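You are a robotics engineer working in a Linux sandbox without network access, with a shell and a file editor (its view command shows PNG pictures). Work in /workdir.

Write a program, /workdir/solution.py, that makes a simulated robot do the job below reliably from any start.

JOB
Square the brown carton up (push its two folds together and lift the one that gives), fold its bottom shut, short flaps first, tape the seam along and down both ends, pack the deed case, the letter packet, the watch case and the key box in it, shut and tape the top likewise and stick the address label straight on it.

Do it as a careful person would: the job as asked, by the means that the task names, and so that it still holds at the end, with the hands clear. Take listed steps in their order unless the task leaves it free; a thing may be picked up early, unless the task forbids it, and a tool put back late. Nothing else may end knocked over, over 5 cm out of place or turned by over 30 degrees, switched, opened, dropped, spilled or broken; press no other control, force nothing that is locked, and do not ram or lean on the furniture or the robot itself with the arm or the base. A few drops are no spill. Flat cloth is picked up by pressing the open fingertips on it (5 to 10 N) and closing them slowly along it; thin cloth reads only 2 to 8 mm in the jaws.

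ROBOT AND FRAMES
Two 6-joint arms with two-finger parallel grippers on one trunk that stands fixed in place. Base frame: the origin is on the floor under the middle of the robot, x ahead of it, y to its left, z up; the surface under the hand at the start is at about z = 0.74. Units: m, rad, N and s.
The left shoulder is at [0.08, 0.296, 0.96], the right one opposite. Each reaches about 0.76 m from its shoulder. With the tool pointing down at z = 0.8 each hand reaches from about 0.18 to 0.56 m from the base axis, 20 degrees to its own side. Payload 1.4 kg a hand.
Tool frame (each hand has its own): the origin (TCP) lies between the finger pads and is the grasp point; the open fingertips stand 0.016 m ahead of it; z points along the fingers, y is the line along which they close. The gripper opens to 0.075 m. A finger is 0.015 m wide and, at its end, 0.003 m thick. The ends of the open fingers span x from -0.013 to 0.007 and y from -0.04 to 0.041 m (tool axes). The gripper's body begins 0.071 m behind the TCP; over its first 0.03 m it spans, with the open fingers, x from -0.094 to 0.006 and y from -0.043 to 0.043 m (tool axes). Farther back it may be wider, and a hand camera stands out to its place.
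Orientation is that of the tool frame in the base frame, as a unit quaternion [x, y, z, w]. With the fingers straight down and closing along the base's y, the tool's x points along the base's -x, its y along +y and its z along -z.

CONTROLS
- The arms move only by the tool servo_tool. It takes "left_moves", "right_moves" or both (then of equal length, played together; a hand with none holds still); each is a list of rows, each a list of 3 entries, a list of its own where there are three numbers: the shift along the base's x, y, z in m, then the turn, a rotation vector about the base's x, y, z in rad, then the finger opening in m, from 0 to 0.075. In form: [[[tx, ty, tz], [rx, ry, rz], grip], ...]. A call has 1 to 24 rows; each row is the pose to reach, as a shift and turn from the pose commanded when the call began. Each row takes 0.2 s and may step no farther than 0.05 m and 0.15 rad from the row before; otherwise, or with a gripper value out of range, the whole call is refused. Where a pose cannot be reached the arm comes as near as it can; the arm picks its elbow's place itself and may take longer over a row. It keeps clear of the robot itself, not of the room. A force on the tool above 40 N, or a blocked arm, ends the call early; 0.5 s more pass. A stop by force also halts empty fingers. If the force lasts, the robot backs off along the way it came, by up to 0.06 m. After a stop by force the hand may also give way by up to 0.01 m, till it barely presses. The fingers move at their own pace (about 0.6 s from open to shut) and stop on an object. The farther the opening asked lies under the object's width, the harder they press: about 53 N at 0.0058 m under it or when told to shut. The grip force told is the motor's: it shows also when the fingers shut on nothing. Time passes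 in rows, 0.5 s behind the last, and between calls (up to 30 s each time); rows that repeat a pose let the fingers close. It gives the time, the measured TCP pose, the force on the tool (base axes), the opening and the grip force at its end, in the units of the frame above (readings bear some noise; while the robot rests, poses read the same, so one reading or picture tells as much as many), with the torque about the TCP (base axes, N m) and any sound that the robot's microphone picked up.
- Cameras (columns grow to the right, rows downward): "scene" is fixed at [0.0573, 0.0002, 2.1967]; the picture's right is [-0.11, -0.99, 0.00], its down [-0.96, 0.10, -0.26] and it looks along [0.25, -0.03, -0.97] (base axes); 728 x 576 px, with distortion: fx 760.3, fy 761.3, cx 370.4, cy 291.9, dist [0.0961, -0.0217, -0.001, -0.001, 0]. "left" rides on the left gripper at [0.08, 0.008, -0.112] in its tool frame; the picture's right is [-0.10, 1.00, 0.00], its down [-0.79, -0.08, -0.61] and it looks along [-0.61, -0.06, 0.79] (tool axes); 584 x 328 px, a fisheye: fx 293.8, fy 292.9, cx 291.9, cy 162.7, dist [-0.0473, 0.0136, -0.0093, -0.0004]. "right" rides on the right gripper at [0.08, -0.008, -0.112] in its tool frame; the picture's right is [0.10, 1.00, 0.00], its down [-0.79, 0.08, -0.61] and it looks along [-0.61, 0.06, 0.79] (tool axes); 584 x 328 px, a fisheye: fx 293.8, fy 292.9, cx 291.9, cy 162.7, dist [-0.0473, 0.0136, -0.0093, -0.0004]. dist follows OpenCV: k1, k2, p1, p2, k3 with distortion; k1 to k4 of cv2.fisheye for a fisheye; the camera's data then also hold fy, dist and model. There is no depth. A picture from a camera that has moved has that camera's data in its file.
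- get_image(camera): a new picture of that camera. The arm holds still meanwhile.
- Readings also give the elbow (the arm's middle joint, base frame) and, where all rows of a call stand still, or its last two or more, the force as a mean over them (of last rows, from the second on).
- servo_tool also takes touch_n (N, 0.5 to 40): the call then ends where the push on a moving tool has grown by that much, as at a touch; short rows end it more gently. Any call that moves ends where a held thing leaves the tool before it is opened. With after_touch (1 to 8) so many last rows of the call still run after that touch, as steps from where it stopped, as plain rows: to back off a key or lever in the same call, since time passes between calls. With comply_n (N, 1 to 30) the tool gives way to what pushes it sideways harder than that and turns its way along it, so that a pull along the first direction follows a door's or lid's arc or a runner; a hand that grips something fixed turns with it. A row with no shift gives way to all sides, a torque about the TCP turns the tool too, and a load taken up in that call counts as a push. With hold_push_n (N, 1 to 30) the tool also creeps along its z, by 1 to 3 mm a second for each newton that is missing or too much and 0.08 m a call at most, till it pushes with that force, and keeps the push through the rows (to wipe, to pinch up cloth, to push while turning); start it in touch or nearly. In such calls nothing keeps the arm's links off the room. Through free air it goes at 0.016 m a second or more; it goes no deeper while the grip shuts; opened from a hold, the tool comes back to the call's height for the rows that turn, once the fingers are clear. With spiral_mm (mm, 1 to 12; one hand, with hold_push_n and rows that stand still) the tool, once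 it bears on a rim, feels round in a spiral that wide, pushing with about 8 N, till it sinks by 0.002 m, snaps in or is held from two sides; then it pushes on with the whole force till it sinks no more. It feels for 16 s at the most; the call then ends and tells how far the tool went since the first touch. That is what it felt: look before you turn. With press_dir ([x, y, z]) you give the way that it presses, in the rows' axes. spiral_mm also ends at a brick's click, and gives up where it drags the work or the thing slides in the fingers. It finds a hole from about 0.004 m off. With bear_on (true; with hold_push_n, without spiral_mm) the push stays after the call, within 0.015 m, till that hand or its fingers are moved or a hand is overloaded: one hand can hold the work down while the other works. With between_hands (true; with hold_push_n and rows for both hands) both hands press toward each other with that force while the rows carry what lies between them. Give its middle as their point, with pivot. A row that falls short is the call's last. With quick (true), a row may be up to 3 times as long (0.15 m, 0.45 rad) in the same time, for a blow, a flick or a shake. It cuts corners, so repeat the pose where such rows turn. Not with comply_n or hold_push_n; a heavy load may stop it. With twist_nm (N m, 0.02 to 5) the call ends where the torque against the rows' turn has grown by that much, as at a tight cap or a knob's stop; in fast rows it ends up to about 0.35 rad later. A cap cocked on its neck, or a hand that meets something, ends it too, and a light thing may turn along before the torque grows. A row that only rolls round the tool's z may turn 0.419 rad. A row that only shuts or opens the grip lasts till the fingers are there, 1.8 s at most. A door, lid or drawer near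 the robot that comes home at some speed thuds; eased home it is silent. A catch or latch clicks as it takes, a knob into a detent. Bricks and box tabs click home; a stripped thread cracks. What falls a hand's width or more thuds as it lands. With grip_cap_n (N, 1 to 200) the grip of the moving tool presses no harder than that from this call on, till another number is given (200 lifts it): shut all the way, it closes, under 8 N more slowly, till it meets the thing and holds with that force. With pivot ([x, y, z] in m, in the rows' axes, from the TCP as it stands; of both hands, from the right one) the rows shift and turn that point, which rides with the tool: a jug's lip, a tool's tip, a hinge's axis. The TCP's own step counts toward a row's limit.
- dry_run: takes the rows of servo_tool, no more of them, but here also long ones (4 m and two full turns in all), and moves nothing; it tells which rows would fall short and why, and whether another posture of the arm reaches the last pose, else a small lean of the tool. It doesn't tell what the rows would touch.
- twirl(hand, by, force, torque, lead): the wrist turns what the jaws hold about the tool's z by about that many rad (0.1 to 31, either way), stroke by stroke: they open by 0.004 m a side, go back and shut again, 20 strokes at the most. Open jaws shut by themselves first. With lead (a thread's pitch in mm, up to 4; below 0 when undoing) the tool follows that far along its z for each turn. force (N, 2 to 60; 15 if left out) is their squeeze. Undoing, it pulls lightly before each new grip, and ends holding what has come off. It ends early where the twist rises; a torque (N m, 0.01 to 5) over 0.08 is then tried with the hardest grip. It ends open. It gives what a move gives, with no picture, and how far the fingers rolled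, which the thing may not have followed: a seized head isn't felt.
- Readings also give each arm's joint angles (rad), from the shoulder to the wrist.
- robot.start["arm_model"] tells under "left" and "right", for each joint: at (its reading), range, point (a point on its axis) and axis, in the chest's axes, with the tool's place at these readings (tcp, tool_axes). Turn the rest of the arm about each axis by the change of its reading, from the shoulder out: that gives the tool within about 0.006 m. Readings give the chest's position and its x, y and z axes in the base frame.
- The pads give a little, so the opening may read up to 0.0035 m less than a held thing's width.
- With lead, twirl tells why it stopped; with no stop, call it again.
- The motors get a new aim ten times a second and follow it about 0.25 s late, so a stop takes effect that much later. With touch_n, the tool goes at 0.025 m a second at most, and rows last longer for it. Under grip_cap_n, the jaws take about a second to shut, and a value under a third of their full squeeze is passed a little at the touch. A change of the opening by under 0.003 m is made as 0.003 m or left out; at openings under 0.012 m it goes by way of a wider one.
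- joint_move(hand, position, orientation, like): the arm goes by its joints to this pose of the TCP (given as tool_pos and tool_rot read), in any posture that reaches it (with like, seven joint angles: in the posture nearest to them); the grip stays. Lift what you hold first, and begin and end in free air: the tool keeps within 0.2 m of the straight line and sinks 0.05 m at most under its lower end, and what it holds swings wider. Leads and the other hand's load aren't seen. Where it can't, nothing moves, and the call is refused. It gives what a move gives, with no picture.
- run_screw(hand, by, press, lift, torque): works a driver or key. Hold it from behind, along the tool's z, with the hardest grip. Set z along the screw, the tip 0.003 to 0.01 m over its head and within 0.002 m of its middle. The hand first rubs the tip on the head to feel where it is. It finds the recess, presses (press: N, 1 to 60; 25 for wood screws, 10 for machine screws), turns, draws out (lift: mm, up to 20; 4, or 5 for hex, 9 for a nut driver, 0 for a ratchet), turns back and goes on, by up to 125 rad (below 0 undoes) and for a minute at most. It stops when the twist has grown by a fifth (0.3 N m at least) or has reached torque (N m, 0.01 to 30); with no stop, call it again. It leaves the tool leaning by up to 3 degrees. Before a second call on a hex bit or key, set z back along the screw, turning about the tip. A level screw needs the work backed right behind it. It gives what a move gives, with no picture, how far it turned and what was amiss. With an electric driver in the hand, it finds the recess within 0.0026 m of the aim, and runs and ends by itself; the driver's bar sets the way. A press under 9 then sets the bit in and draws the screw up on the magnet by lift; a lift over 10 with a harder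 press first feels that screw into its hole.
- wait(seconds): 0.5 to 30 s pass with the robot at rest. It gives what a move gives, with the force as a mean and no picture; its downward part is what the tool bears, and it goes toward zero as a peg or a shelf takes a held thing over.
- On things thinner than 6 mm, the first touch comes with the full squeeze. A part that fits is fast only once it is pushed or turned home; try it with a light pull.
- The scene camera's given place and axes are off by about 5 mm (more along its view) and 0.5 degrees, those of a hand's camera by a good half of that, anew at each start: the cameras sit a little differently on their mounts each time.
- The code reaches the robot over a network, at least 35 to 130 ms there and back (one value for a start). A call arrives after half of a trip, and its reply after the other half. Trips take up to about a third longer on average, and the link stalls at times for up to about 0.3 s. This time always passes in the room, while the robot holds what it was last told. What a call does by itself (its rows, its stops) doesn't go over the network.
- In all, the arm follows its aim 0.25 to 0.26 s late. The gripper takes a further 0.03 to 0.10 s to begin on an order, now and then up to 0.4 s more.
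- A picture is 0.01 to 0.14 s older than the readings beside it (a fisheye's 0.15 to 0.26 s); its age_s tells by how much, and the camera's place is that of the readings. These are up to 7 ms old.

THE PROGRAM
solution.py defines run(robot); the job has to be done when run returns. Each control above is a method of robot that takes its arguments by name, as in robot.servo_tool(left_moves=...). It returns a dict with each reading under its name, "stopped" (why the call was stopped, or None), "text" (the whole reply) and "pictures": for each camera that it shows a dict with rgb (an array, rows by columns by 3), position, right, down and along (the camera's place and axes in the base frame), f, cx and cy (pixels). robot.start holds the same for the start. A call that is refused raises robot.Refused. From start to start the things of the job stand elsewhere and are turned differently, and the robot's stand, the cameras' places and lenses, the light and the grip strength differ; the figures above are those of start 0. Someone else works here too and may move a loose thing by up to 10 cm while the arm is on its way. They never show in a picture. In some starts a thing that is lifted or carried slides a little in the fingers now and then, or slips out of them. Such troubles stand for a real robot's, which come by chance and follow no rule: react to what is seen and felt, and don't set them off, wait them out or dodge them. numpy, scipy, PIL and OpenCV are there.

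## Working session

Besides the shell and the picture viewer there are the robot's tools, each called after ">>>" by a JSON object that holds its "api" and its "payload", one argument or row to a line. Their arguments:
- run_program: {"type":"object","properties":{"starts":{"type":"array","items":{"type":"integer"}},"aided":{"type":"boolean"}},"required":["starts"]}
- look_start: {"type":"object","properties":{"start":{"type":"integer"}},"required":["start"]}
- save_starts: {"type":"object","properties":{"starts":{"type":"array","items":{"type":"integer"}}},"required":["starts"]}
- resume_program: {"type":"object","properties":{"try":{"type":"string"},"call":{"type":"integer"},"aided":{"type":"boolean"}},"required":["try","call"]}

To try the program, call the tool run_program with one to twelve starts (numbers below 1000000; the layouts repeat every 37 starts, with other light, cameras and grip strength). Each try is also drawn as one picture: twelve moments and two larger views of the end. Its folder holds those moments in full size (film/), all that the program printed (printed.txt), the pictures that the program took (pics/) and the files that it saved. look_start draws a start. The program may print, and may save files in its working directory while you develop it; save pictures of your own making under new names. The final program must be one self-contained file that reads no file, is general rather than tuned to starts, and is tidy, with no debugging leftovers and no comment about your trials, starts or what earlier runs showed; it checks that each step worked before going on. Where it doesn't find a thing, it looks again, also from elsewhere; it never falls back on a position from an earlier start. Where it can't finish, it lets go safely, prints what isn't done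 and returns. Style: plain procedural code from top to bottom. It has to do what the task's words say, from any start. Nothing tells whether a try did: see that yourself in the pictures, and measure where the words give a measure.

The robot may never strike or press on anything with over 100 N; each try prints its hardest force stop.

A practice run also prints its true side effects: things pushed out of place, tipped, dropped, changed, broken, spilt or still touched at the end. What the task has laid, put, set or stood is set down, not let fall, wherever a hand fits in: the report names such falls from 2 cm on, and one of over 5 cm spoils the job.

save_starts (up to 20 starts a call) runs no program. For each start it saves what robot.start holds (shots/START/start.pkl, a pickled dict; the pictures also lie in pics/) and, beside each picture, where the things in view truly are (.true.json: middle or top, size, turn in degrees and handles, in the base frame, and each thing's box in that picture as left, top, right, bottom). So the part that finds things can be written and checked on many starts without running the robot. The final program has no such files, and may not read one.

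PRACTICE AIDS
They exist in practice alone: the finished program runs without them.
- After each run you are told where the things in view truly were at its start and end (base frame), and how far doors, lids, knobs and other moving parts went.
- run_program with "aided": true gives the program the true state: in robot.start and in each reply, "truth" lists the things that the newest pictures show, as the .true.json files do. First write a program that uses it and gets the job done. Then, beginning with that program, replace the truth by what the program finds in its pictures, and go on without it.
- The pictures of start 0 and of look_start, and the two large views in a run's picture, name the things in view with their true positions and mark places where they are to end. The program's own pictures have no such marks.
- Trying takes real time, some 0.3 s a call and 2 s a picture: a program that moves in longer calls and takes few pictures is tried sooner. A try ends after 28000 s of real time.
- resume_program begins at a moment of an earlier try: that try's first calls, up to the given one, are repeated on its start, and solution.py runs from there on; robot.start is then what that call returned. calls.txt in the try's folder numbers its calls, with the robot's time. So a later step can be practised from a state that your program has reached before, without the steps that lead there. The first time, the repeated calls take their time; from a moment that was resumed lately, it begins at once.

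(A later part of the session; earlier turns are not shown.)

>>> {"api": "run_program", "payload": {
  "starts": [41,78],
  "aided": true
}}

```text
start 41: the program ran to its end; ended at 115 s after 72 calls; force stops 0; side effects: none; picture: runs/030_start41/film.png
truly, at the start (base frame, m): brown carton middle [0.475, 0.04, 0.742], turned -90.0 degrees; deed case middle [0.449, -0.537, 0.758], turned 128.0 degrees; brown carton inside top [0.43, 0.04, 0.823], turned -90.0 degrees; letter packet middle [0.463, 0.424, 0.752], turned -90.0 degrees; watch case middle [0.558, 0.398, 0.756], turned 126.0 degrees; key box middle [0.33, 0.316, 0.753], turned 23.0 degrees; address label middle [0.59, 0.28, 0.815], turned -90.0 degrees; red tape gun middle [0.504, -0.348, 0.769], turned 5.0 degrees; brown carton right bottom flap middle [0.388, -0.16, 0.745], turned to -0.0 degrees (shut 90.0, open 0.0); brown carton back bottom flap middle [0.384, -0.12, 0.751], turned to 0.0 degrees (shut 90.0, open 0.0); brown carton back wall middle [0.475, -0.12, 0.751], turned to 178.0 degrees (shut 90.0, open 0.0)
truly, at the end (base frame, m): brown carton middle [0.405, 0.168, 0.742], turned -85.0 degrees; deed case middle [0.449, -0.537, 0.758], turned 128.0 degrees; brown carton inside top [0.361, 0.164, 0.823], turned -85.0 degrees; letter packet middle [0.463, 0.424, 0.752], turned -90.0 degrees; watch case middle [0.558, 0.398, 0.756], turned 126.0 degrees; key box middle [0.33, 0.316, 0.753], turned 23.0 degrees; address label middle [0.59, 0.28, 0.815], turned -90.0 degrees; brown carton back wall middle [0.417, 0.041, 0.843], turned to 142.6 degrees (shut 90.0, open 0.0); brown carton back top flap middle [0.508, 0.049, 0.843], turned to 0.1 degrees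 (shut 90.0, open 0.0); brown carton left wall middle [0.4, 0.225, 0.794], turned to 37.4 degrees (shut 90.0, open 0.0); brown carton left top flap middle [0.487, 0.233, 0.794], turned to 0.0 degrees (shut 90.0, open 0.0); brown carton right wall middle [0.422, -0.016, 0.791], turned to 37.4 degrees (shut 90.0, open 0.0); brown carton front top flap middle [0.496, 0.176, 0.742], turned to 0.9 degrees (shut 90.0, open 0.0); brown carton right top flap middle [0.509, -0.008, 0.791], turned to -0.0 degrees (shut 90.0, open 0.0); brown carton right bottom flap middle [0.335, -0.024, 0.791], turned to -0.0 degrees (shut 90.0, open 0.0); brown carton back bottom flap middle [0.326, 0.033, 0.843], turned to 0.1 degrees (shut 90.0, open 0.0)
truly, parts that move: brown carton right bottom flap turns from 90 (shut) to 0 (open) degrees: -0 at the start, -0 to -0 on the way, -0 at the end; brown carton back bottom flap turns from 90 (shut) to 0 (open) degrees: 0 at the start, 0 to 0.1 on the way, 0.1 at the end; brown carton back wall turns from 90 (shut) to 0 (open) degrees: 178 at the start, 88.8 to 178 on the way, 142.6 at the end; brown carton left bottom flap turns from 90 (shut) to 0 (open) degrees: 0 at the start, 0 to 0 on the way, -0 at the end; brown carton left wall turns from 90 (shut) to 0 (open) degrees: 2 at the start, 2 to 91.3 on the way, 37.4 at the end; brown carton front bottom flap turns from 90 (shut) to 0 (open) degrees: 0 at the start, 0 to 0 on the way, 0 at the end; brown carton left top flap turns from 90 (shut) to 0 (open) degrees: 0 at the start, 0 to 0 on the way, 0 at the end; brown carton front top flap turns from 90 (shut) to 0 (open) degrees: 0 at the start, 0 to 0.9 on the way, 0.9 at the end
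True [0.474 0.044 0.007]
open t87 [0.9, 13.2, 1.1] [0.0, -12.7, 0.8] [0.417, -0.092, 0.773] 170.1 [[0.417, 0.107, 0.759], [0.475, -0.16, 0.745]]
clamp t102 [-1.0, 13.6, 2.3] [0.6, -12.1, 0.3] [0.423, 0.065, 0.905] 91.7 [[0.421, 0.189, 0.824], [0.425, -0.055, 0.824]]
0.3 t106 [0.6, 0.1, -1.2] [0.0, -1.4, -0.4] [0.423, 0.051, 0.928] 124.9 [[0.395, 0.192, 0.82], [0.44, -0.039, 0.882]]
0.8 t108 [-1.0, -0.3, 1.1] [0.0, 0.0, 1.6] [0.417, 0.041, 0.843] 142.6 [[0.4, 0.225, 0.794], [0.422, -0.016, 0.791]]
1.5707963267948966 t112 [-1.2, -0.3, 0.5] [-1.2, 0.3, 0.0] [0.417, 0.041, 0.843] 142.6 [[0.4, 0.225, 0.794], [0.422, -0.016, 0.791]]
down t113 [-0.6, 0.1, 0.2] [0.5, 0.4, 0.6] [0.417, 0.041, 0.843] 142.6 [[0.4, 0.225, 0.794], [0.422, -0.016, 0.791]]

start 78: the program ran to its end; ended at 111 s after 72 calls; force stops 0; side effects: none; picture: runs/030_start78/film.png
truly, at the start (base frame, m): brown carton middle [0.475, 0.04, 0.742], turned -90.0 degrees; deed case middle [0.449, -0.537, 0.758], turned 128.0 degrees; brown carton inside top [0.43, 0.04, 0.823], turned -90.0 degrees; letter packet middle [0.463, 0.424, 0.752], turned -90.0 degrees; watch case middle [0.558, 0.398, 0.756], turned 126.0 degrees; key box middle [0.33, 0.316, 0.753], turned 23.0 degrees; address label middle [0.59, 0.28, 0.815], turned -90.0 degrees; brown carton back bottom flap middle [0.384, -0.12, 0.751], turned to 0.0 degrees (shut 90.0, open 0.0); brown carton front bottom flap middle [0.384, 0.04, 0.742], turned to 0.0 degrees (shut 90.0, open 0.0); brown carton left bottom flap middle [0.388, 0.08, 0.748], turned to 0.0 degrees (shut 90.0, open 0.0); brown carton back wall middle [0.475, -0.12, 0.751], turned to 178.0 degrees (shut 90.0, open 0.0); brown carton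 left wall middle [0.475, 0.08, 0.748], turned to 2.0 degrees (shut 90.0, open 0.0); brown carton back top flap middle [0.566, -0.12, 0.751], turned to 0.0 degrees (shut 90.0, open 0.0); brown carton front top flap middle [0.566, 0.04, 0.742], turned to 0.0 degrees (shut 90.0, open 0.0); brown carton left top flap middle [0.562, 0.08, 0.748], turned to 0.0 degrees (shut 90.0, open 0.0); red tape gun middle [0.504, -0.348, 0.769], turned 5.0 degrees
truly, at the end (base frame, m): brown carton middle [0.408, 0.164, 0.742], turned -81.0 degrees; deed case middle [0.449, -0.537, 0.758], turned 128.0 degrees; brown carton inside top [0.364, 0.157, 0.823], turned -81.0 degrees; letter packet middle [0.463, 0.424, 0.752], turned -90.0 degrees; watch case middle [0.558, 0.398, 0.756], turned 126.0 degrees; key box middle [0.33, 0.316, 0.753], turned 23.0 degrees; address label middle [0.59, 0.28, 0.815], turned -90.0 degrees; brown carton back wall middle [0.428, 0.038, 0.842], turned to 143.0 degrees (shut 90.0, open 0.0); brown carton left wall middle [0.399, 0.22, 0.793], turned to 37.0 degrees (shut 90.0, open 0.0); brown carton back top flap middle [0.518, 0.052, 0.842], turned to 0.1 degrees (shut 90.0, open 0.0); brown carton right wall middle [0.436, -0.019, 0.79], turned to 37.0 degrees (shut 90.0, open 0.0); brown carton left top flap middle [0.485, 0.234, 0.793], turned to -0.0 degrees (shut 90.0, open 0.0); brown carton right bottom flap middle [0.35, -0.032, 0.79], turned to -0.1 degrees (shut 90.0, open 0.0); brown carton front top flap middle [0.498, 0.178, 0.742], turned to 0.9 degrees (shut 90.0, open 0.0); brown carton back bottom flap middle [0.337, 0.024, 0.842], turned to 0.2 degrees (shut 90.0, open 0.0); brown carton right top flap middle [0.523, -0.005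, 0.79], turned to -0.0 degrees (shut 90.0, open 0.0)
truly, parts that move: brown carton back bottom flap turns from 90 (shut) to 0 (open) degrees: 0 at the start, 0 to 0.2 on the way, 0.2 at the end; brown carton front bottom flap turns from 90 (shut) to 0 (open) degrees: 0 at the start, 0 to 0 on the way, 0 at the end; brown carton left bottom flap turns from 90 (shut) to 0 (open) degrees: 0 at the start, 0 to 0 on the way, 0 at the end; brown carton back wall turns from 90 (shut) to 0 (open) degrees: 178 at the start, 89.2 to 178 on the way, 143 at the end; brown carton left wall turns from 90 (shut) to 0 (open) degrees: 2 at the start, 2 to 90.8 on the way, 37 at the end; brown carton back top flap turns from 90 (shut) to 0 (open) degrees: 0 at the start, 0 to 0.1 on the way, 0.1 at the end; brown carton front top flap turns from 90 (shut) to 0 (open) degrees: 0 at the start, 0 to 0.9 on the way, 0.9 at the end; brown carton left top flap turns from 90 (shut) to 0 (open) degrees: 0 at the start, 0 to 0 on the way, -0 at the end
True [0.473 0.045 0.008]
open t84 [0.7, 13.8, 0.2] [1.0, -14.0, -0.1] [0.414, -0.09, 0.774] 169.8 [[0.414, 0.109, 0.76], [0.475, -0.16, 0.745]]
clamp t99 [-0.3, 13.0, 0.6] [1.5, -11.7, 2.6] [0.419, 0.064, 0.905] 91.6 [[0.418, 0.188, 0.824], [0.419, -0.055, 0.824]]
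0.3 t102 [0.7, 0.7, -0.3] [0.5, -0.6, -0.7] [0.42, 0.05, 0.93] 124.6 [[0.392, 0.189, 0.82], [0.438, -0.041, 0.885]]
0.8 t105 [0.8, -0.6, 0.4] [-0.5, -0.3, 0.4] [0.428, 0.038, 0.842] 143.0 [[0.399, 0.22, 0.793], [0.438, -0.041, 0.885]]
1.5707963267948966 t108 [-1.9, -0.3, 0.4] [-1.6, 1.0, 0.9] [0.428, 0.038, 0.842] 143.0 [[0.399, 0.22, 0.793], [0.438, -0.041, 0.885]]
down t110 [-0.9, -0.9, -0.3] [-0.4, 0.2, -0.1] [0.428, 0.038, 0.842] 143.0 [[0.399, 0.22, 0.793], [0.438, -0.041, 0.885]]
```

```bash
cd /workdir && cat solution.py && cat dev/src/e_carton.py && cat dev/dv.py
```

```text
import sys; sys.path.insert(0,'/workdir/dev')
from dv import *
def run(robot):
    start(robot)
    try:
        J.park(); v=J.look('scene'); J.find_table_edge(v); from_truth(4); J.find_flat_carton(v)
        print(J.calibrate(),J.THINGS['carton']['spot']); QUIET.add('gun')
        s0=J.THINGS['carton']['spot']; s1=np.array([.41,.07,0]); T=J.together; F=J.folds_held
        def show(t):
            J.look('scene'); r=J.STATE['reply']
            if not fake(): print(t,'t%.0f'%r['time_s'],r['left_force'],r['right_force'],TR['brown carton back wall']['centre'],TR['brown carton back wall']['now'],[TR.get('brown carton %s wall'%h,{}).get('centre') for h in J.HANDS])
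        for h in J.HANDS: J.ARM[h]['opening']=0
        J.travel(F(s0,0,lean=.1,gap=.012,above=.06)); J.move(T([F(s0,0,lean=.1,gap=.012,above=.01)]))
        J.move(T([F(s0,0,lean=.1,gap=.012),F(s0,6,lean=.1)]),step=.004)
        J.move(T([F(s1,6,lean=.1)]),step=.015); J.move(T([F(s1,0,gap=.006)]))
        J.play(T([F(s1,f) for f in np.linspace(2,16,6)]+[F(s1,16,a) for a in np.linspace(.035,.2,5)])); show('open')
        J.play(T([F(s1,np.interp(a,[.2,.6,1.57],[14,6,6]),a) for a in np.linspace(.2,np.pi/2,16)]))
        mid=J.placed(np.array([0,0,.083]),s1); A=J.yawed(s1[2]); g=(0,.025,-1.13)
        C=lambda f,gap=0,g=g:J.clamped(mid,A,g,f,gap)
        J.move({'left':[F(s1,0,1.57,gap=.02,above=.002)['left'],F(s1,0,1.57,gap=.025,above=.05)['left'],C(0,.02)['left']]}); J.set_opening(['left'],.06)
        J.move({'left':[C(0,.001)['left']]},step=.01)
        J.move({'right':[C(1.5,0,(0,.055,-1.13))['right']]},step=.015,turn=.08)
        J.ARM['right']['opening']=.06; J.move({'right':[C(1.5)['right']]},step=.008)
        J.move(T([C(1.5),C(4),C(8),C(12)]),step=.006); show('clamp'); mark('clamp%d'%(1000*J.ARM['left']['offset'][3]))
        P=lambda f,up,F=12:J.clamped(np.array([.41,.07-.05*f/1.57,.74+.131*np.sin(f)+.083*np.cos(f)+up]),J.rot([0,f,0]),g,F)
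        for a,b in ((0,.3),(.3,.8),(.8,np.pi/2)):
            J.move(T([P(f,.015) for f in np.linspace(a,b,5)]),step=.015,turn=.08); show(b)
        J.move(T([P(np.pi/2,0)]),step=.004); show('down'); mark('stood%d'%(1000*J.ARM['left']['offset'][3]))
    finally: finish()


# ---------------------------------------------------------------- squaring and turning the carton

HALF = np.array([0.051, 0.123, 0.083])
EDGE = np.array([0.007, 0.0, 0.016])


def edge_pose(point, axes, push=(0, 0, 0)):
    """The tool pose that has the fingertips' edge on the camera's side at a point."""
    return point - axes @ EDGE, axes, np.asarray(push, float)


def inward(hand, lean, swing=0.0):
    """Tool axes that lean away from the carton's end, camera over it, and are swung about its length."""
    s = SIDE[hand]
    return rot([0, swing, 0]) @ rot([-s * lean, 0, 0]) @ axes_from(-Z, -s * Y)


def on_carton(hand, middle, axes, point, lean, swing, push):
    return edge_pose(middle + axes @ point, axes @ inward(hand, lean, swing), axes @ push)


def folds_held(spot, force, angle=0.035, lean=0.7, gap=0.0, above=0.0):
    """Both hands' shut fingers in the folds, when the end walls have risen by an angle."""
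    middle, axes = placed(np.zeros(3), spot), yawed(spot[2])
    wall = np.array([0, -np.cos(angle), np.sin(angle)])
    points = {"left": [0, 0.12 + gap, 0.0025 + above], "right": 0.161 * wall + [0, -0.118 - gap, 0.0025 + above]}
    pushes = {"left": [0, -force * np.cos(angle) - np.sin(angle), 0 if above else -1.5],
              "right": -force * wall + Y * np.sin(angle)}
    return {hand: tip_pose(middle + axes @ points[hand], axes @ rot([-SIDE[hand] * lean, 0, 0]) @ DOWN, axes @ pushes[hand])
            for hand in HANDS}


def clamped(middle, axes, grip, force, gap=0.0):
    """Both hands' open fingers on the end walls; grip is (x, z, swing) in the carton's axes."""
    return {hand: on_carton(hand, middle, axes, [grip[0], s * (HALF[1] + gap), grip[1]], 1.0, grip[2], [0, -s * force, 0])
            for hand, s in SIDE.items()}


def together(poses):
    return {hand: [both[hand] for both in poses] for hand in poses[0]}
"""dev harness: builds the program from src/, adds logging, checkpoints and truth"""
import glob,os,pickle,sys,types,copy
import numpy as np
np.set_printoptions(precision=3,suppress=True,linewidth=170)
def source(): return ''.join(open(f).read() for f in sorted(glob.glob('/workdir/dev/src/*.py')))
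J=types.ModuleType('job'); open('/tmp/job.py','w').write(source()); exec(compile(source(),'/tmp/job.py','exec'),J.__dict__)
STOPLEN=[110]; TR={}; LOG=[]; VIEWS=[]
def fake(): return type(J.STATE['robot'].robot).__name__=='Fake'
class Spy:
    def __init__(s,r): s.robot=r; s.start=r.start; s.Refused=r.Refused
    def servo_tool(s,**k):
        r=s.robot.servo_tool(**k)
        if r['stopped']: print('   STOP t%.0f'%r['time_s'],r['stopped'][:STOPLEN[0]])
        for l in r['text'].split('\n'):
            if 'stops so far' not in l and not l.startswith(('time_s','left_','right_','chest','left joints','right joints','stopped')): print('   NOTE t%.0f'%r['time_s'],l[:170])
        return r
    def wait(s,**k): return s.robot.wait(**k)
    def get_image(s,camera):
        r=s.robot.get_image(camera=camera)
        for t in r.get('truth') or []: TR[t['name']]=t
        s.last=r; return r
_play=J.play
def play(paths,**k):
    worst={}
    for h,P in paths.items():
        o=J.other_hand(h)
        for i,p in enumerate(P):
            op=paths[o][min(i,len(paths[o])-1)] if o in paths else J.ARM[o]['aim']
            names=['table','plate']+[n for n,t in J.THINGS.items() for b in t['boxes']]+['arm','ik']
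            g=np.r_[J.gaps(h,p,J.arm_balls(o,op,J.ARM[o]['opening'])),min(J.reach_margin(h,p),.01)]; g[0]+=.006; g[-2]+=.005
            for n,d in zip(names,g):
                if n not in QUIET and d<worst.get((h[0],n),(-.001,))[0]: worst[h[0],n]=(round(float(d),3),i,len(P))
    if worst: print('   WARN',worst)
    if not fake() and any(n=='plate' and v[0]<-.012 or n=='ik' and v[0]<-.1 for (h,n),v in worst.items()): raise RuntimeError('plate or ik')
    ok=_play(paths,**k)
    if ok and not fake():
        for h in paths:
            q=J.joints_for(h,J.ARM[h]['sent'])
            if q is not None: LOG.append((h,q,J.read_joints(h),J.motor_torques(h)))
    return ok
QUIET={'carton'}
J.play=play
_look=J.look
def look(c):
    v=_look(c); VIEWS.append(v); v['rgb']=J.STATE['robot'].last['pictures'][c]['rgb']; v['lens']={k:x for k,x in J.STATE['robot'].last['pictures'][c].items() if k!='rgb'}
    v['truth']=J.STATE['robot'].last.get('truth'); v['arm']=copy.deepcopy(J.ARM); v['t']=J.STATE['reply']['time_s']; return v
J.look=look
def start(robot,name=None):
    spy=Spy(robot)
    if 'left_tool_pos' not in spy.start: spy.start=robot.wait(seconds=.5)
    J.begin(spy)
    if name:
        a,b,c,t=pickle.load(open('/workdir/dev/ck/%s.pkl'%name,'rb')); J.STATE.update(a); J.ARM.update(b); J.THINGS.update(c); TR.update(t)
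        if fake(): robot.cmd={h:J.ARM[h]['sent'] for h in J.HANDS}; J.STATE['reply']=robot.out()
def state(): return {k:v for k,v in J.STATE.items() if k not in('robot','reply') and k[0]!='rays'}
def mark(name):
    if fake(): return
    J.pause()
    pickle.dump((state(),J.ARM,J.THINGS,TR),open('/workdir/dev/ck/%s.pkl'%name,'wb'))
    open('/workdir/dev/ck/%s.txt'%name,'w').write('%s %.1f'%(os.getcwd(),J.STATE['reply']['time_s']))
def finish():
    if fake(): return
    pickle.dump(([{k:x for k,x in v.items() if k not in('rays','colour')} for v in VIEWS],LOG,state(),J.ARM,J.THINGS),open('views.pkl','wb'))
def st(h,tag=''):
    if fake(): return
    p,R=J.true_pose(h); a=J.ARM[h]['aim']; r=J.STATE['reply']
    print(tag,h[0],'t%.0f'%r['time_s'],p,'err',((p-a[0])*1000).round(1),np.degrees(J.rotvec(R@a[1].T)).round(1),'F',r[h+'_force'],'w',r[h+'_gripper_width'])
def carton(tag='',cam='scene'):
    J.look(cam); out=[]
    for t in J.STATE['robot'].last.get('truth') or []:
        n=t['name']
        if n=='brown carton': out.append('C %s yaw %s tilt %s'%(t['centre'],t['yaw'],t['tilt']))
        elif n=='brown carton inside': out.append('I %s'%t['top'])
        elif n.startswith('brown carton') and 'now' in t and abs(t['now'])>=1 and 'back wall' not in n: out.append(''.join(w[:2] for w in n.split()[2:4])+' %.0f'%t['now'])
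    print(tag,'' if fake() else ' | '.join(sorted(out)))
def load(run):
    """offline: views of a run, with the program's state as at its end"""
    d=sorted(glob.glob('/workdir/runs/*'),key=os.path.getmtime)[-1] if run=='last' else glob.glob('/workdir/runs/%s*'%run)[0]
    V,L,a,b,c=pickle.load(open(d+'/views.pkl','rb'))
    for k in [k for k in J.STATE if k[0]=='rays']: del J.STATE[k]
    J.STATE.update(a); J.ARM.update(b); J.THINGS.clear(); J.THINGS.update(c)
    for v in V:
        if v['camera']!='scene': J.STATE['reply']={v['camera']+'_joint angles':np.insert(v['joints'],2,0)}
        v.update(J.view_of(v['camera'],dict(v['lens'],rgb=v['rgb'])))
    return V,L
def pixels(v,P):
    import cam
    c=dict(v['lens']); p,R=J.camera_pose(v); c['position']=p; c['right'],c['down'],c['along']=R.T; c['dist']=np.array(c['dist']); c['rgb']=v['rgb']
    return c if P is None else cam.project(c,P)
def from_truth(s):
    from layouts import truth
    T=truth(s); T.update(TR)
    for n,(size,_) in J.GOODS.items(): J.note(n,[*T[n]['centre'][:2],np.radians(T[n]['yaw'])],J.standing(size))
    t=T['address label']; a=np.radians(t['yaw']+90); J.note('feeder',[t['centre'][0]+.026*np.cos(a),t['centre'][1]+.026*np.sin(a),a],J.standing(J.FEEDER))
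    t=T['red tape gun']; J.note('gun',[*t['centre'][:2],np.radians(t['yaw'])],J.standing([.11,.11,.06])+[.033,.007,0],J.standing([.13,.022,.045])+[-.088,-.017,0],J.standing([.07,.05,.06])+[.12,-.037,0])
X,Y,Z=np.eye(3); rad=np.radians; deg=np.degrees
```

```bash
cd /workdir && cat dev/src/a_core.py dev/src/b_route.py
```

```text
"""Squares up the brown carton, tapes its bottom, packs it, tapes its top and labels it."""
import cv2
import numpy as np
from scipy.optimize import least_squares
from scipy.spatial.transform import Rotation

HANDS = ("left", "right")
SIDE = {"left": 1, "right": -1}
X, Y, Z = np.eye(3)
DOWN = np.diag([-1.0, 1.0, -1.0])
TABLE = 0.74
OPEN = 0.075
TIP = np.array([-0.003, 0.0, 0.016])

JOINT_LOW = np.array([-2.583, -1.536, 0.35, -1.536, 0.035, -2.059])
JOINT_HIGH = np.array([3.019, 2.059, 3.054, 1.536, 3.107, 2.059])
STIFFNESS = np.array([290.0, 290.0, 290.0, 12.0, 13.5, 10.0])
MOUNTING_PLATE = (np.array([0.05, 0.0, 0.861]), np.eye(3), np.array([0.121, 0.425, 0.031]))

STATE = {}
ARM = {}
THINGS = {}


class Trouble(Exception):
    """A step did not work."""


# ---------------------------------------------------------------- geometry

def unit(v):
    v = np.asarray(v, float)
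    return v / np.linalg.norm(v, axis=-1, keepdims=True)


def rot(vector):
    return cv2.Rodrigues(np.asarray(vector, float))[0]


def rotvec(matrix):
    return Rotation.from_matrix(matrix).as_rotvec()


def yawed(angle):
    return rot([0, 0, angle])


def wrap(angle, period=2 * np.pi):
    return (angle + period / 2) % period - period / 2


def axes_from(z, x):
    """Axes with this z, and with x as near to the given one as may be."""
    z = unit(z)
    x = unit(x - z * np.dot(x, z))
    return np.column_stack([x, np.cross(z, x), z])


def box_corners(half):
    return np.array([[i, j, k] for i in (-1, 1) for j in (-1, 1) for k in (-1, 1)]) * half


def box_gap(centres, radii, box):
    """How far some balls stay from a box (middle, axes, half sizes)."""
    out = np.abs((centres - box[0]) @ box[1]) - box[2]
    return (np.linalg.norm(np.maximum(out, 0), axis=1) + np.minimum(out.max(1), 0) - radii).min()


# ---------------------------------------------------------------- the arms' build

def chain(hand, q):
    """Tool position, tool axes, and a point on and the axis of each joint."""
    s = SIDE[hand]
    axes = np.array([[0, 0, -s], Y, Y, Y, [-s, 0, 0], Y], float)
    links = np.array([[0.06, 0.3 * s, 0.92], [0.02, 0, 0.04], [0, 0, 0.264], [-0.06, 0, 0.245], [0, 0, 0.074],
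                      [0, 0, 0]])
    place, turn, points = np.zeros(3), np.eye(3), np.zeros((6, 3))
    for i in range(6):
        place = points[i] = place + turn @ links[i]
        turn = turn @ rot(axes[i] * q[i])
        axes[i] = turn @ axes[i]
    return place + turn @ [0.044, -0.1663 * s, 0], turn @ [[1, 0, 0], [0, 0, -s], [0, s, 0]], points, axes


def joints_for(hand, pose):
    """The joint angles that give a tool pose; None where it is too far off."""
    s = SIDE[hand]
    wrist = pose[0] - pose[1] @ [0.044, 0, 0.1663] - [0.06, 0.3 * s, 0.96]
    swing = np.arctan2(wrist[1], wrist[0])
    local = yawed(-swing) @ pose[1]
    pitch = np.arctan2(local[0, 2], local[2, 2]) % (2 * np.pi)
    out = np.hypot(wrist[0], wrist[1]) - 0.02 - 0.074 * np.sin(pitch)
    up = wrist[2] - 0.074 * np.cos(pitch)
    upper, lower = 0.264, np.hypot(0.06, 0.245)
    cosine = (out ** 2 + up ** 2 - upper ** 2 - lower ** 2) / (2 * upper * lower)
    if abs(cosine) > 1:
        return None
    bend = np.arccos(cosine)
    shoulder = np.arctan2(out, up) - np.arctan2(lower * np.sin(bend), upper + lower * cosine)
    elbow = bend + np.arctan2(0.06, 0.245)
    return np.array([-s * swing, shoulder, elbow, wrap(pitch - shoulder - elbow),
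                     np.arccos(np.clip(-s * local[1, 2], -1, 1)), np.arctan2(-s * local[1, 0], local[1, 1])])


def reach_margin(hand, pose):
    """How many radians the joints stay from their ends."""
    q = joints_for(hand, pose)
    return -1.0 if q is None else min((q - JOINT_LOW).min(), (JOINT_HIGH - q).min())


def hand_balls(opening):
    """Balls (x, y, z, radius) round fingers, gripper and camera; the first six are the fingers' ends."""
    half = opening / 2
    finger = [(-0.003, half + 0.002, 0.009, 0.007), (-0.008, half + 0.004, -0.008, 0.012),
              (-0.018, half + 0.006, -0.028, 0.018), (-0.012, half + 0.01, -0.055, 0.018),
              (-0.044, half + 0.01, -0.052, 0.02), (-0.076, half + 0.01, -0.058, 0.018),
              (-0.012, 0.025, -0.086, 0.022), (-0.044, 0.025, -0.086, 0.022), (-0.076, 0.025, -0.086, 0.022)]
    balls = [(x, s * y, z, r) for x, y, z, r in finger for s in (-1, 1)]
    balls += [(-0.044, 0, z, 0.034) for z in (-0.115, -0.14, -0.166)]
    return np.array(balls + [(0.04, 0, -0.115, 0.018), (0.085, 0, -0.122, 0.03)])


def arm_balls(hand, pose, opening):
    """Centres and radii of balls round the hand, what it holds, the wrist and the forearm."""
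    balls = np.vstack([hand_balls(opening), ARM[hand]["held balls"]])
    centres, radii = pose[0] + balls[:, :3] @ pose[1].T, balls[:, 3]
    q = joints_for(hand, pose)
    if q is None:
        return centres, radii
    _, _, points, axes = chain(hand, q)
    motor = points[4] + np.outer([0.03, 0.068], axes[4] * SIDE[hand])
    forearm = np.linspace(points[2], points[3], 6)
    return np.vstack([centres, motor, forearm]), np.r_[radii, 0.04, 0.04, 0.05, [0.04] * 4, 0.045]


def arms_gap(one, other):
    return (np.linalg.norm(one[0][:, None] - other[0], axis=2) - one[1][:, None] - other[1]).min()


def joint_torques(hand, q, loads):
    """What outer forces (point in the tool's frame, force) do at the joints."""
    place, turn, points, axes = chain(hand, q)
    return sum(((axes * np.cross(place + turn @ at - points, force)).sum(1) for at, force in loads), np.zeros(6))


# ---------------------------------------------------------------- moving
# A pose is (position, axes) or (position, axes, push): where the tool truly is to be, and with
# what force it is to bear on the work there. The soft joints are commanded beyond it to match.

def read_joints(hand):
    return np.array(STATE["reply"][hand + "_joint angles"])[[0, 1, 3, 4, 5, 6]]


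def read_pose(hand):
    reply = STATE["reply"]
    return np.array(reply[hand + "_tool_pos"], float), Rotation.from_quat(reply[hand + "_tool_rot"]).as_matrix()


def true_pose(hand):
    place, turn, _, _ = chain(hand, read_joints(hand) + ARM[hand]["offset"])
    return place + ARM[hand]["shift"], turn


def opening_of(hand):
    return STATE["reply"][hand + "_gripper_width"]


def begin(robot):
    STATE.update(robot=robot, reply=robot.start, table={}, work=None)
    THINGS.clear()
    for hand in HANDS:
        ARM[hand] = {"sent": read_pose(hand), "aim": read_pose(hand), "opening": min(OPEN, opening_of(hand)),
                     "offset": np.zeros(6), "shift": np.zeros(3), "mount": np.zeros(6), "trim": np.zeros(6),
                     "weight": [], "point": TIP, "held balls": np.zeros((0, 4))}


def command_for(hand, pose):
    arm = ARM[hand]
    q = joints_for(hand, (pose[0] - arm["shift"], pose[1]))
    if q is None:
        raise Trouble("a place is out of the %s arm's reach" % hand)
    loads = arm["weight"] + [(arm["point"], -np.asarray(push, float)) for push in pose[2:]]
    q = q - arm["offset"] + arm["trim"] - joint_torques(hand, q, loads) / STIFFNESS
    return chain(hand, np.clip(q, JOINT_LOW + 0.01, JOINT_HIGH - 0.01))[:2]


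def between(a, b, count):
    """Poses in even steps from a (left out) to b."""
    turn = rotvec(b[1] @ a[1].T)
    pushes = [np.asarray(pose[2], float) if len(pose) > 2 else np.zeros(3) for pose in (a, b)]
    return [(a[0] + (b[0] - a[0]) * t, rot(turn * t) @ a[1], pushes[0] + (pushes[1] - pushes[0]) * t)
            for t in np.arange(1, count + 1) / count]


def steps_between(a, b, step, turn):
    return max(1, int(np.ceil(max(np.linalg.norm(b[0] - a[0]) / step, np.linalg.norm(rotvec(b[1] @ a[1].T)) / turn))))


def play(paths, **options):
    """Runs lists of poses, one list a hand, side by side. Tells whether they ran to their end."""
    rows, last = {hand: [] for hand in paths}, {hand: ARM[hand]["sent"] for hand in paths}
    for i in range(max(map(len, paths.values()))):
        ahead = {hand: command_for(hand, path[min(i, len(path) - 1)]) for hand, path in paths.items()}
        count = max(steps_between(last[hand], ahead[hand], 0.048, 0.147) for hand in paths)
        for hand in paths:
            rows[hand] += between(last[hand], ahead[hand], count)
        last = ahead
    total = max(map(len, rows.values()))
    for part in np.array_split(np.arange(total), -(-total // 24)):
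        moves = {}
        for hand in paths:
            place, turn = ARM[hand]["sent"]
            moves[hand + "_moves"] = [[(rows[hand][i][0] - place).tolist(), rotvec(rows[hand][i][1] @ turn.T).tolist(),
                                       float(ARM[hand]["opening"])] for i in part]
        reply = STATE["reply"] = STATE["robot"].servo_tool(**moves, **options)
        if reply["stopped"]:
            for hand in paths:
                way = [ARM[hand]["sent"]] + [rows[hand][i] for i in part]
                ARM[hand].update(sent=pose_at_stop(hand, way), aim=true_pose(hand))
            return False
        for hand in paths:
            ARM[hand]["sent"] = rows[hand][part[-1]][:2]
    for hand, path in paths.items():
        ARM[hand]["aim"] = path[-1]
    return True


def motor_torques(hand):
    """What the joints bear beyond the arm's own weight."""
    place, _, points, axes = chain(hand, read_joints(hand))
    force, torque = (np.array(STATE["reply"][hand + name]) for name in ("_force", "_ft_torque"))
    return (axes * (np.cross(place - points, force) + torque)).sum(1)


def pose_at_stop(hand, way):
    """The pose that stays commanded when a call has ended early."""
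    if "row's line" not in STATE["reply"]["stopped"]:
        return read_pose(hand)
    poses = [pose[:2] for a, b in zip(way, way[1:]) for pose in between(a, b, 20)]
    return min(poses, key=lambda pose: np.linalg.norm(pose[0] - read_pose(hand)[0]))


def lines(ways, step, turn):
    paths, last = {hand: [] for hand in ways}, {hand: ARM[hand]["aim"] for hand in ways}
    for i in range(max(map(len, ways.values()))):
        ahead = {hand: way[min(i, len(way) - 1)] for hand, way in ways.items()}
        count = max(steps_between(last[hand], ahead[hand], step, turn) for hand in ways)
        for hand in ways:
            paths[hand] += between(last[hand], ahead[hand], count)
        last = ahead
    return paths


def move(ways, step=0.03, turn=0.12, **options):
    """Goes in straight lines through the given poses, the hands in step."""
    return play(lines(ways, step, turn), **options)


def shifted(pose, by, push=(0, 0, 0)):
    return pose[0] + by, pose[1], np.asarray(push, float)


def tip_pose(point, axes, push=(0, 0, 0)):
    """The tool pose that has the fingertips at a point."""
    return point - axes @ TIP, axes, np.asarray(push, float)


def set_opening(hands, opening, **options):
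    for hand in hands:
        ARM[hand]["opening"] = opening
    return play({hand: [ARM[hand]["aim"]] for hand in hands}, **options)


def pause(seconds=0.5):
    STATE["reply"] = STATE["robot"].wait(seconds=seconds)


# ---------------------------------------------------------------- finding a free way

def other_hand(hand):
    return HANDS[1 - HANDS.index(hand)]


def gaps(hand, pose, beside=None, ignore=(), opening=None):
    """How far the arm stays from the table, the robot, the other arm (its balls) and each known thing."""
    centres, radii = balls = arm_balls(hand, pose, ARM[hand]["opening"] if opening is None else opening)
    found = [(centres[:, 2] - radii).min() - TABLE, box_gap(centres, radii, MOUNTING_PLATE) - 0.005]
    found += [box_gap(centres, radii, box) for name, thing in THINGS.items() if name not in ignore
              for box in thing["boxes"]]
    return np.array(found + ([arms_gap(balls, beside) - 0.01] if beside else []))


def balls_now(hand):
    return arm_balls(hand, ARM[hand]["aim"], ARM[hand]["opening"])


def swing(hand, a, b, pace):
    """Poses along which the joints go evenly from one set of angles to another."""
    coarse = [chain(hand, q)[:2] for q in np.linspace(a, b, 7)]
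    count = sum(steps_between(p, r, 0.004 * pace, 0.0135 * pace) for p, r in zip(coarse, coarse[1:]))
    return [chain(hand, q)[:2] for q in np.linspace(a, b, count // 10 + 2)[1:]]


def route(hand, goal, beside, pace):
    """A way that keeps clear of everything, through up to two halts; None if there is none."""
    start = ARM[hand]["aim"]
    first, last = joints_for(hand, start), joints_for(hand, goal)
    if last is None or arms_gap(arm_balls(hand, goal, ARM[hand]["opening"]), beside) < 0.005:
        return None
    needed = np.minimum(np.minimum(gaps(hand, start, beside), gaps(hand, goal, beside)) - 0.003, 0.022)
    random = np.random.default_rng(0)
    ways = [[]]
    for spread in np.linspace(0.15, 0.9, 150):
        shares = np.sort(random.uniform(0, 1, random.integers(1, 3)))
        halts = [first + (last - first) * t + random.normal(0, spread, 6) * [0.6, 0.6, 0.6, 1, 1, 1] - [0, 0.2, 0.1, 0, 0, 0]
                 for t in shares]
        ways.append([np.clip(q, JOINT_LOW + 0.15, JOINT_HIGH - 0.15) for q in halts])
    ways = sorted(([first, *halts, last] for halts in ways), key=lambda w: np.linalg.norm(np.diff(w, axis=0), axis=1).sum())
    for way in ways:
        path = [pose for a, b in zip(way, way[1:]) for pose in swing(hand, a, b, pace)]
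        if all((gaps(hand, pose, beside) >= needed).all() and reach_margin(hand, pose) > -0.02 for pose in path):
            return path
    return None


def travel(goals, pace=1.0):
    """Takes hands through free air to poses: at once where that is safe, else one after the other."""
    for order in (list(goals), list(goals)[::-1]):
        balls, paths = {hand: balls_now(hand) for hand in HANDS}, {}
        for hand in order:
            paths[hand] = route(hand, goals[hand], balls[other_hand(hand)], pace)
            balls[hand] = arm_balls(hand, goals[hand], ARM[hand]["opening"])
        if all(paths.values()):
            break
    else:
        raise Trouble("there is no free way for the arm")
    together = len(paths) == 2 and all(
        arms_gap(*(arm_balls(hand, path[min(i, len(path) - 1)], OPEN) for hand, path in paths.items())) > 0.03
        for i in range(max(map(len, paths.values()))))
    for group in [paths] if together else [{hand: path} for hand, path in paths.items()]:
        if not play(group):
            return False
    return True


def park_pose(hand):
    return chain(hand, [1.2 * -1, -0.25, 1.9, 1.2, 1.57, 0])[:2]


def park(hands=HANDS):
    travel({hand: park_pose(hand) for hand in hands})
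```

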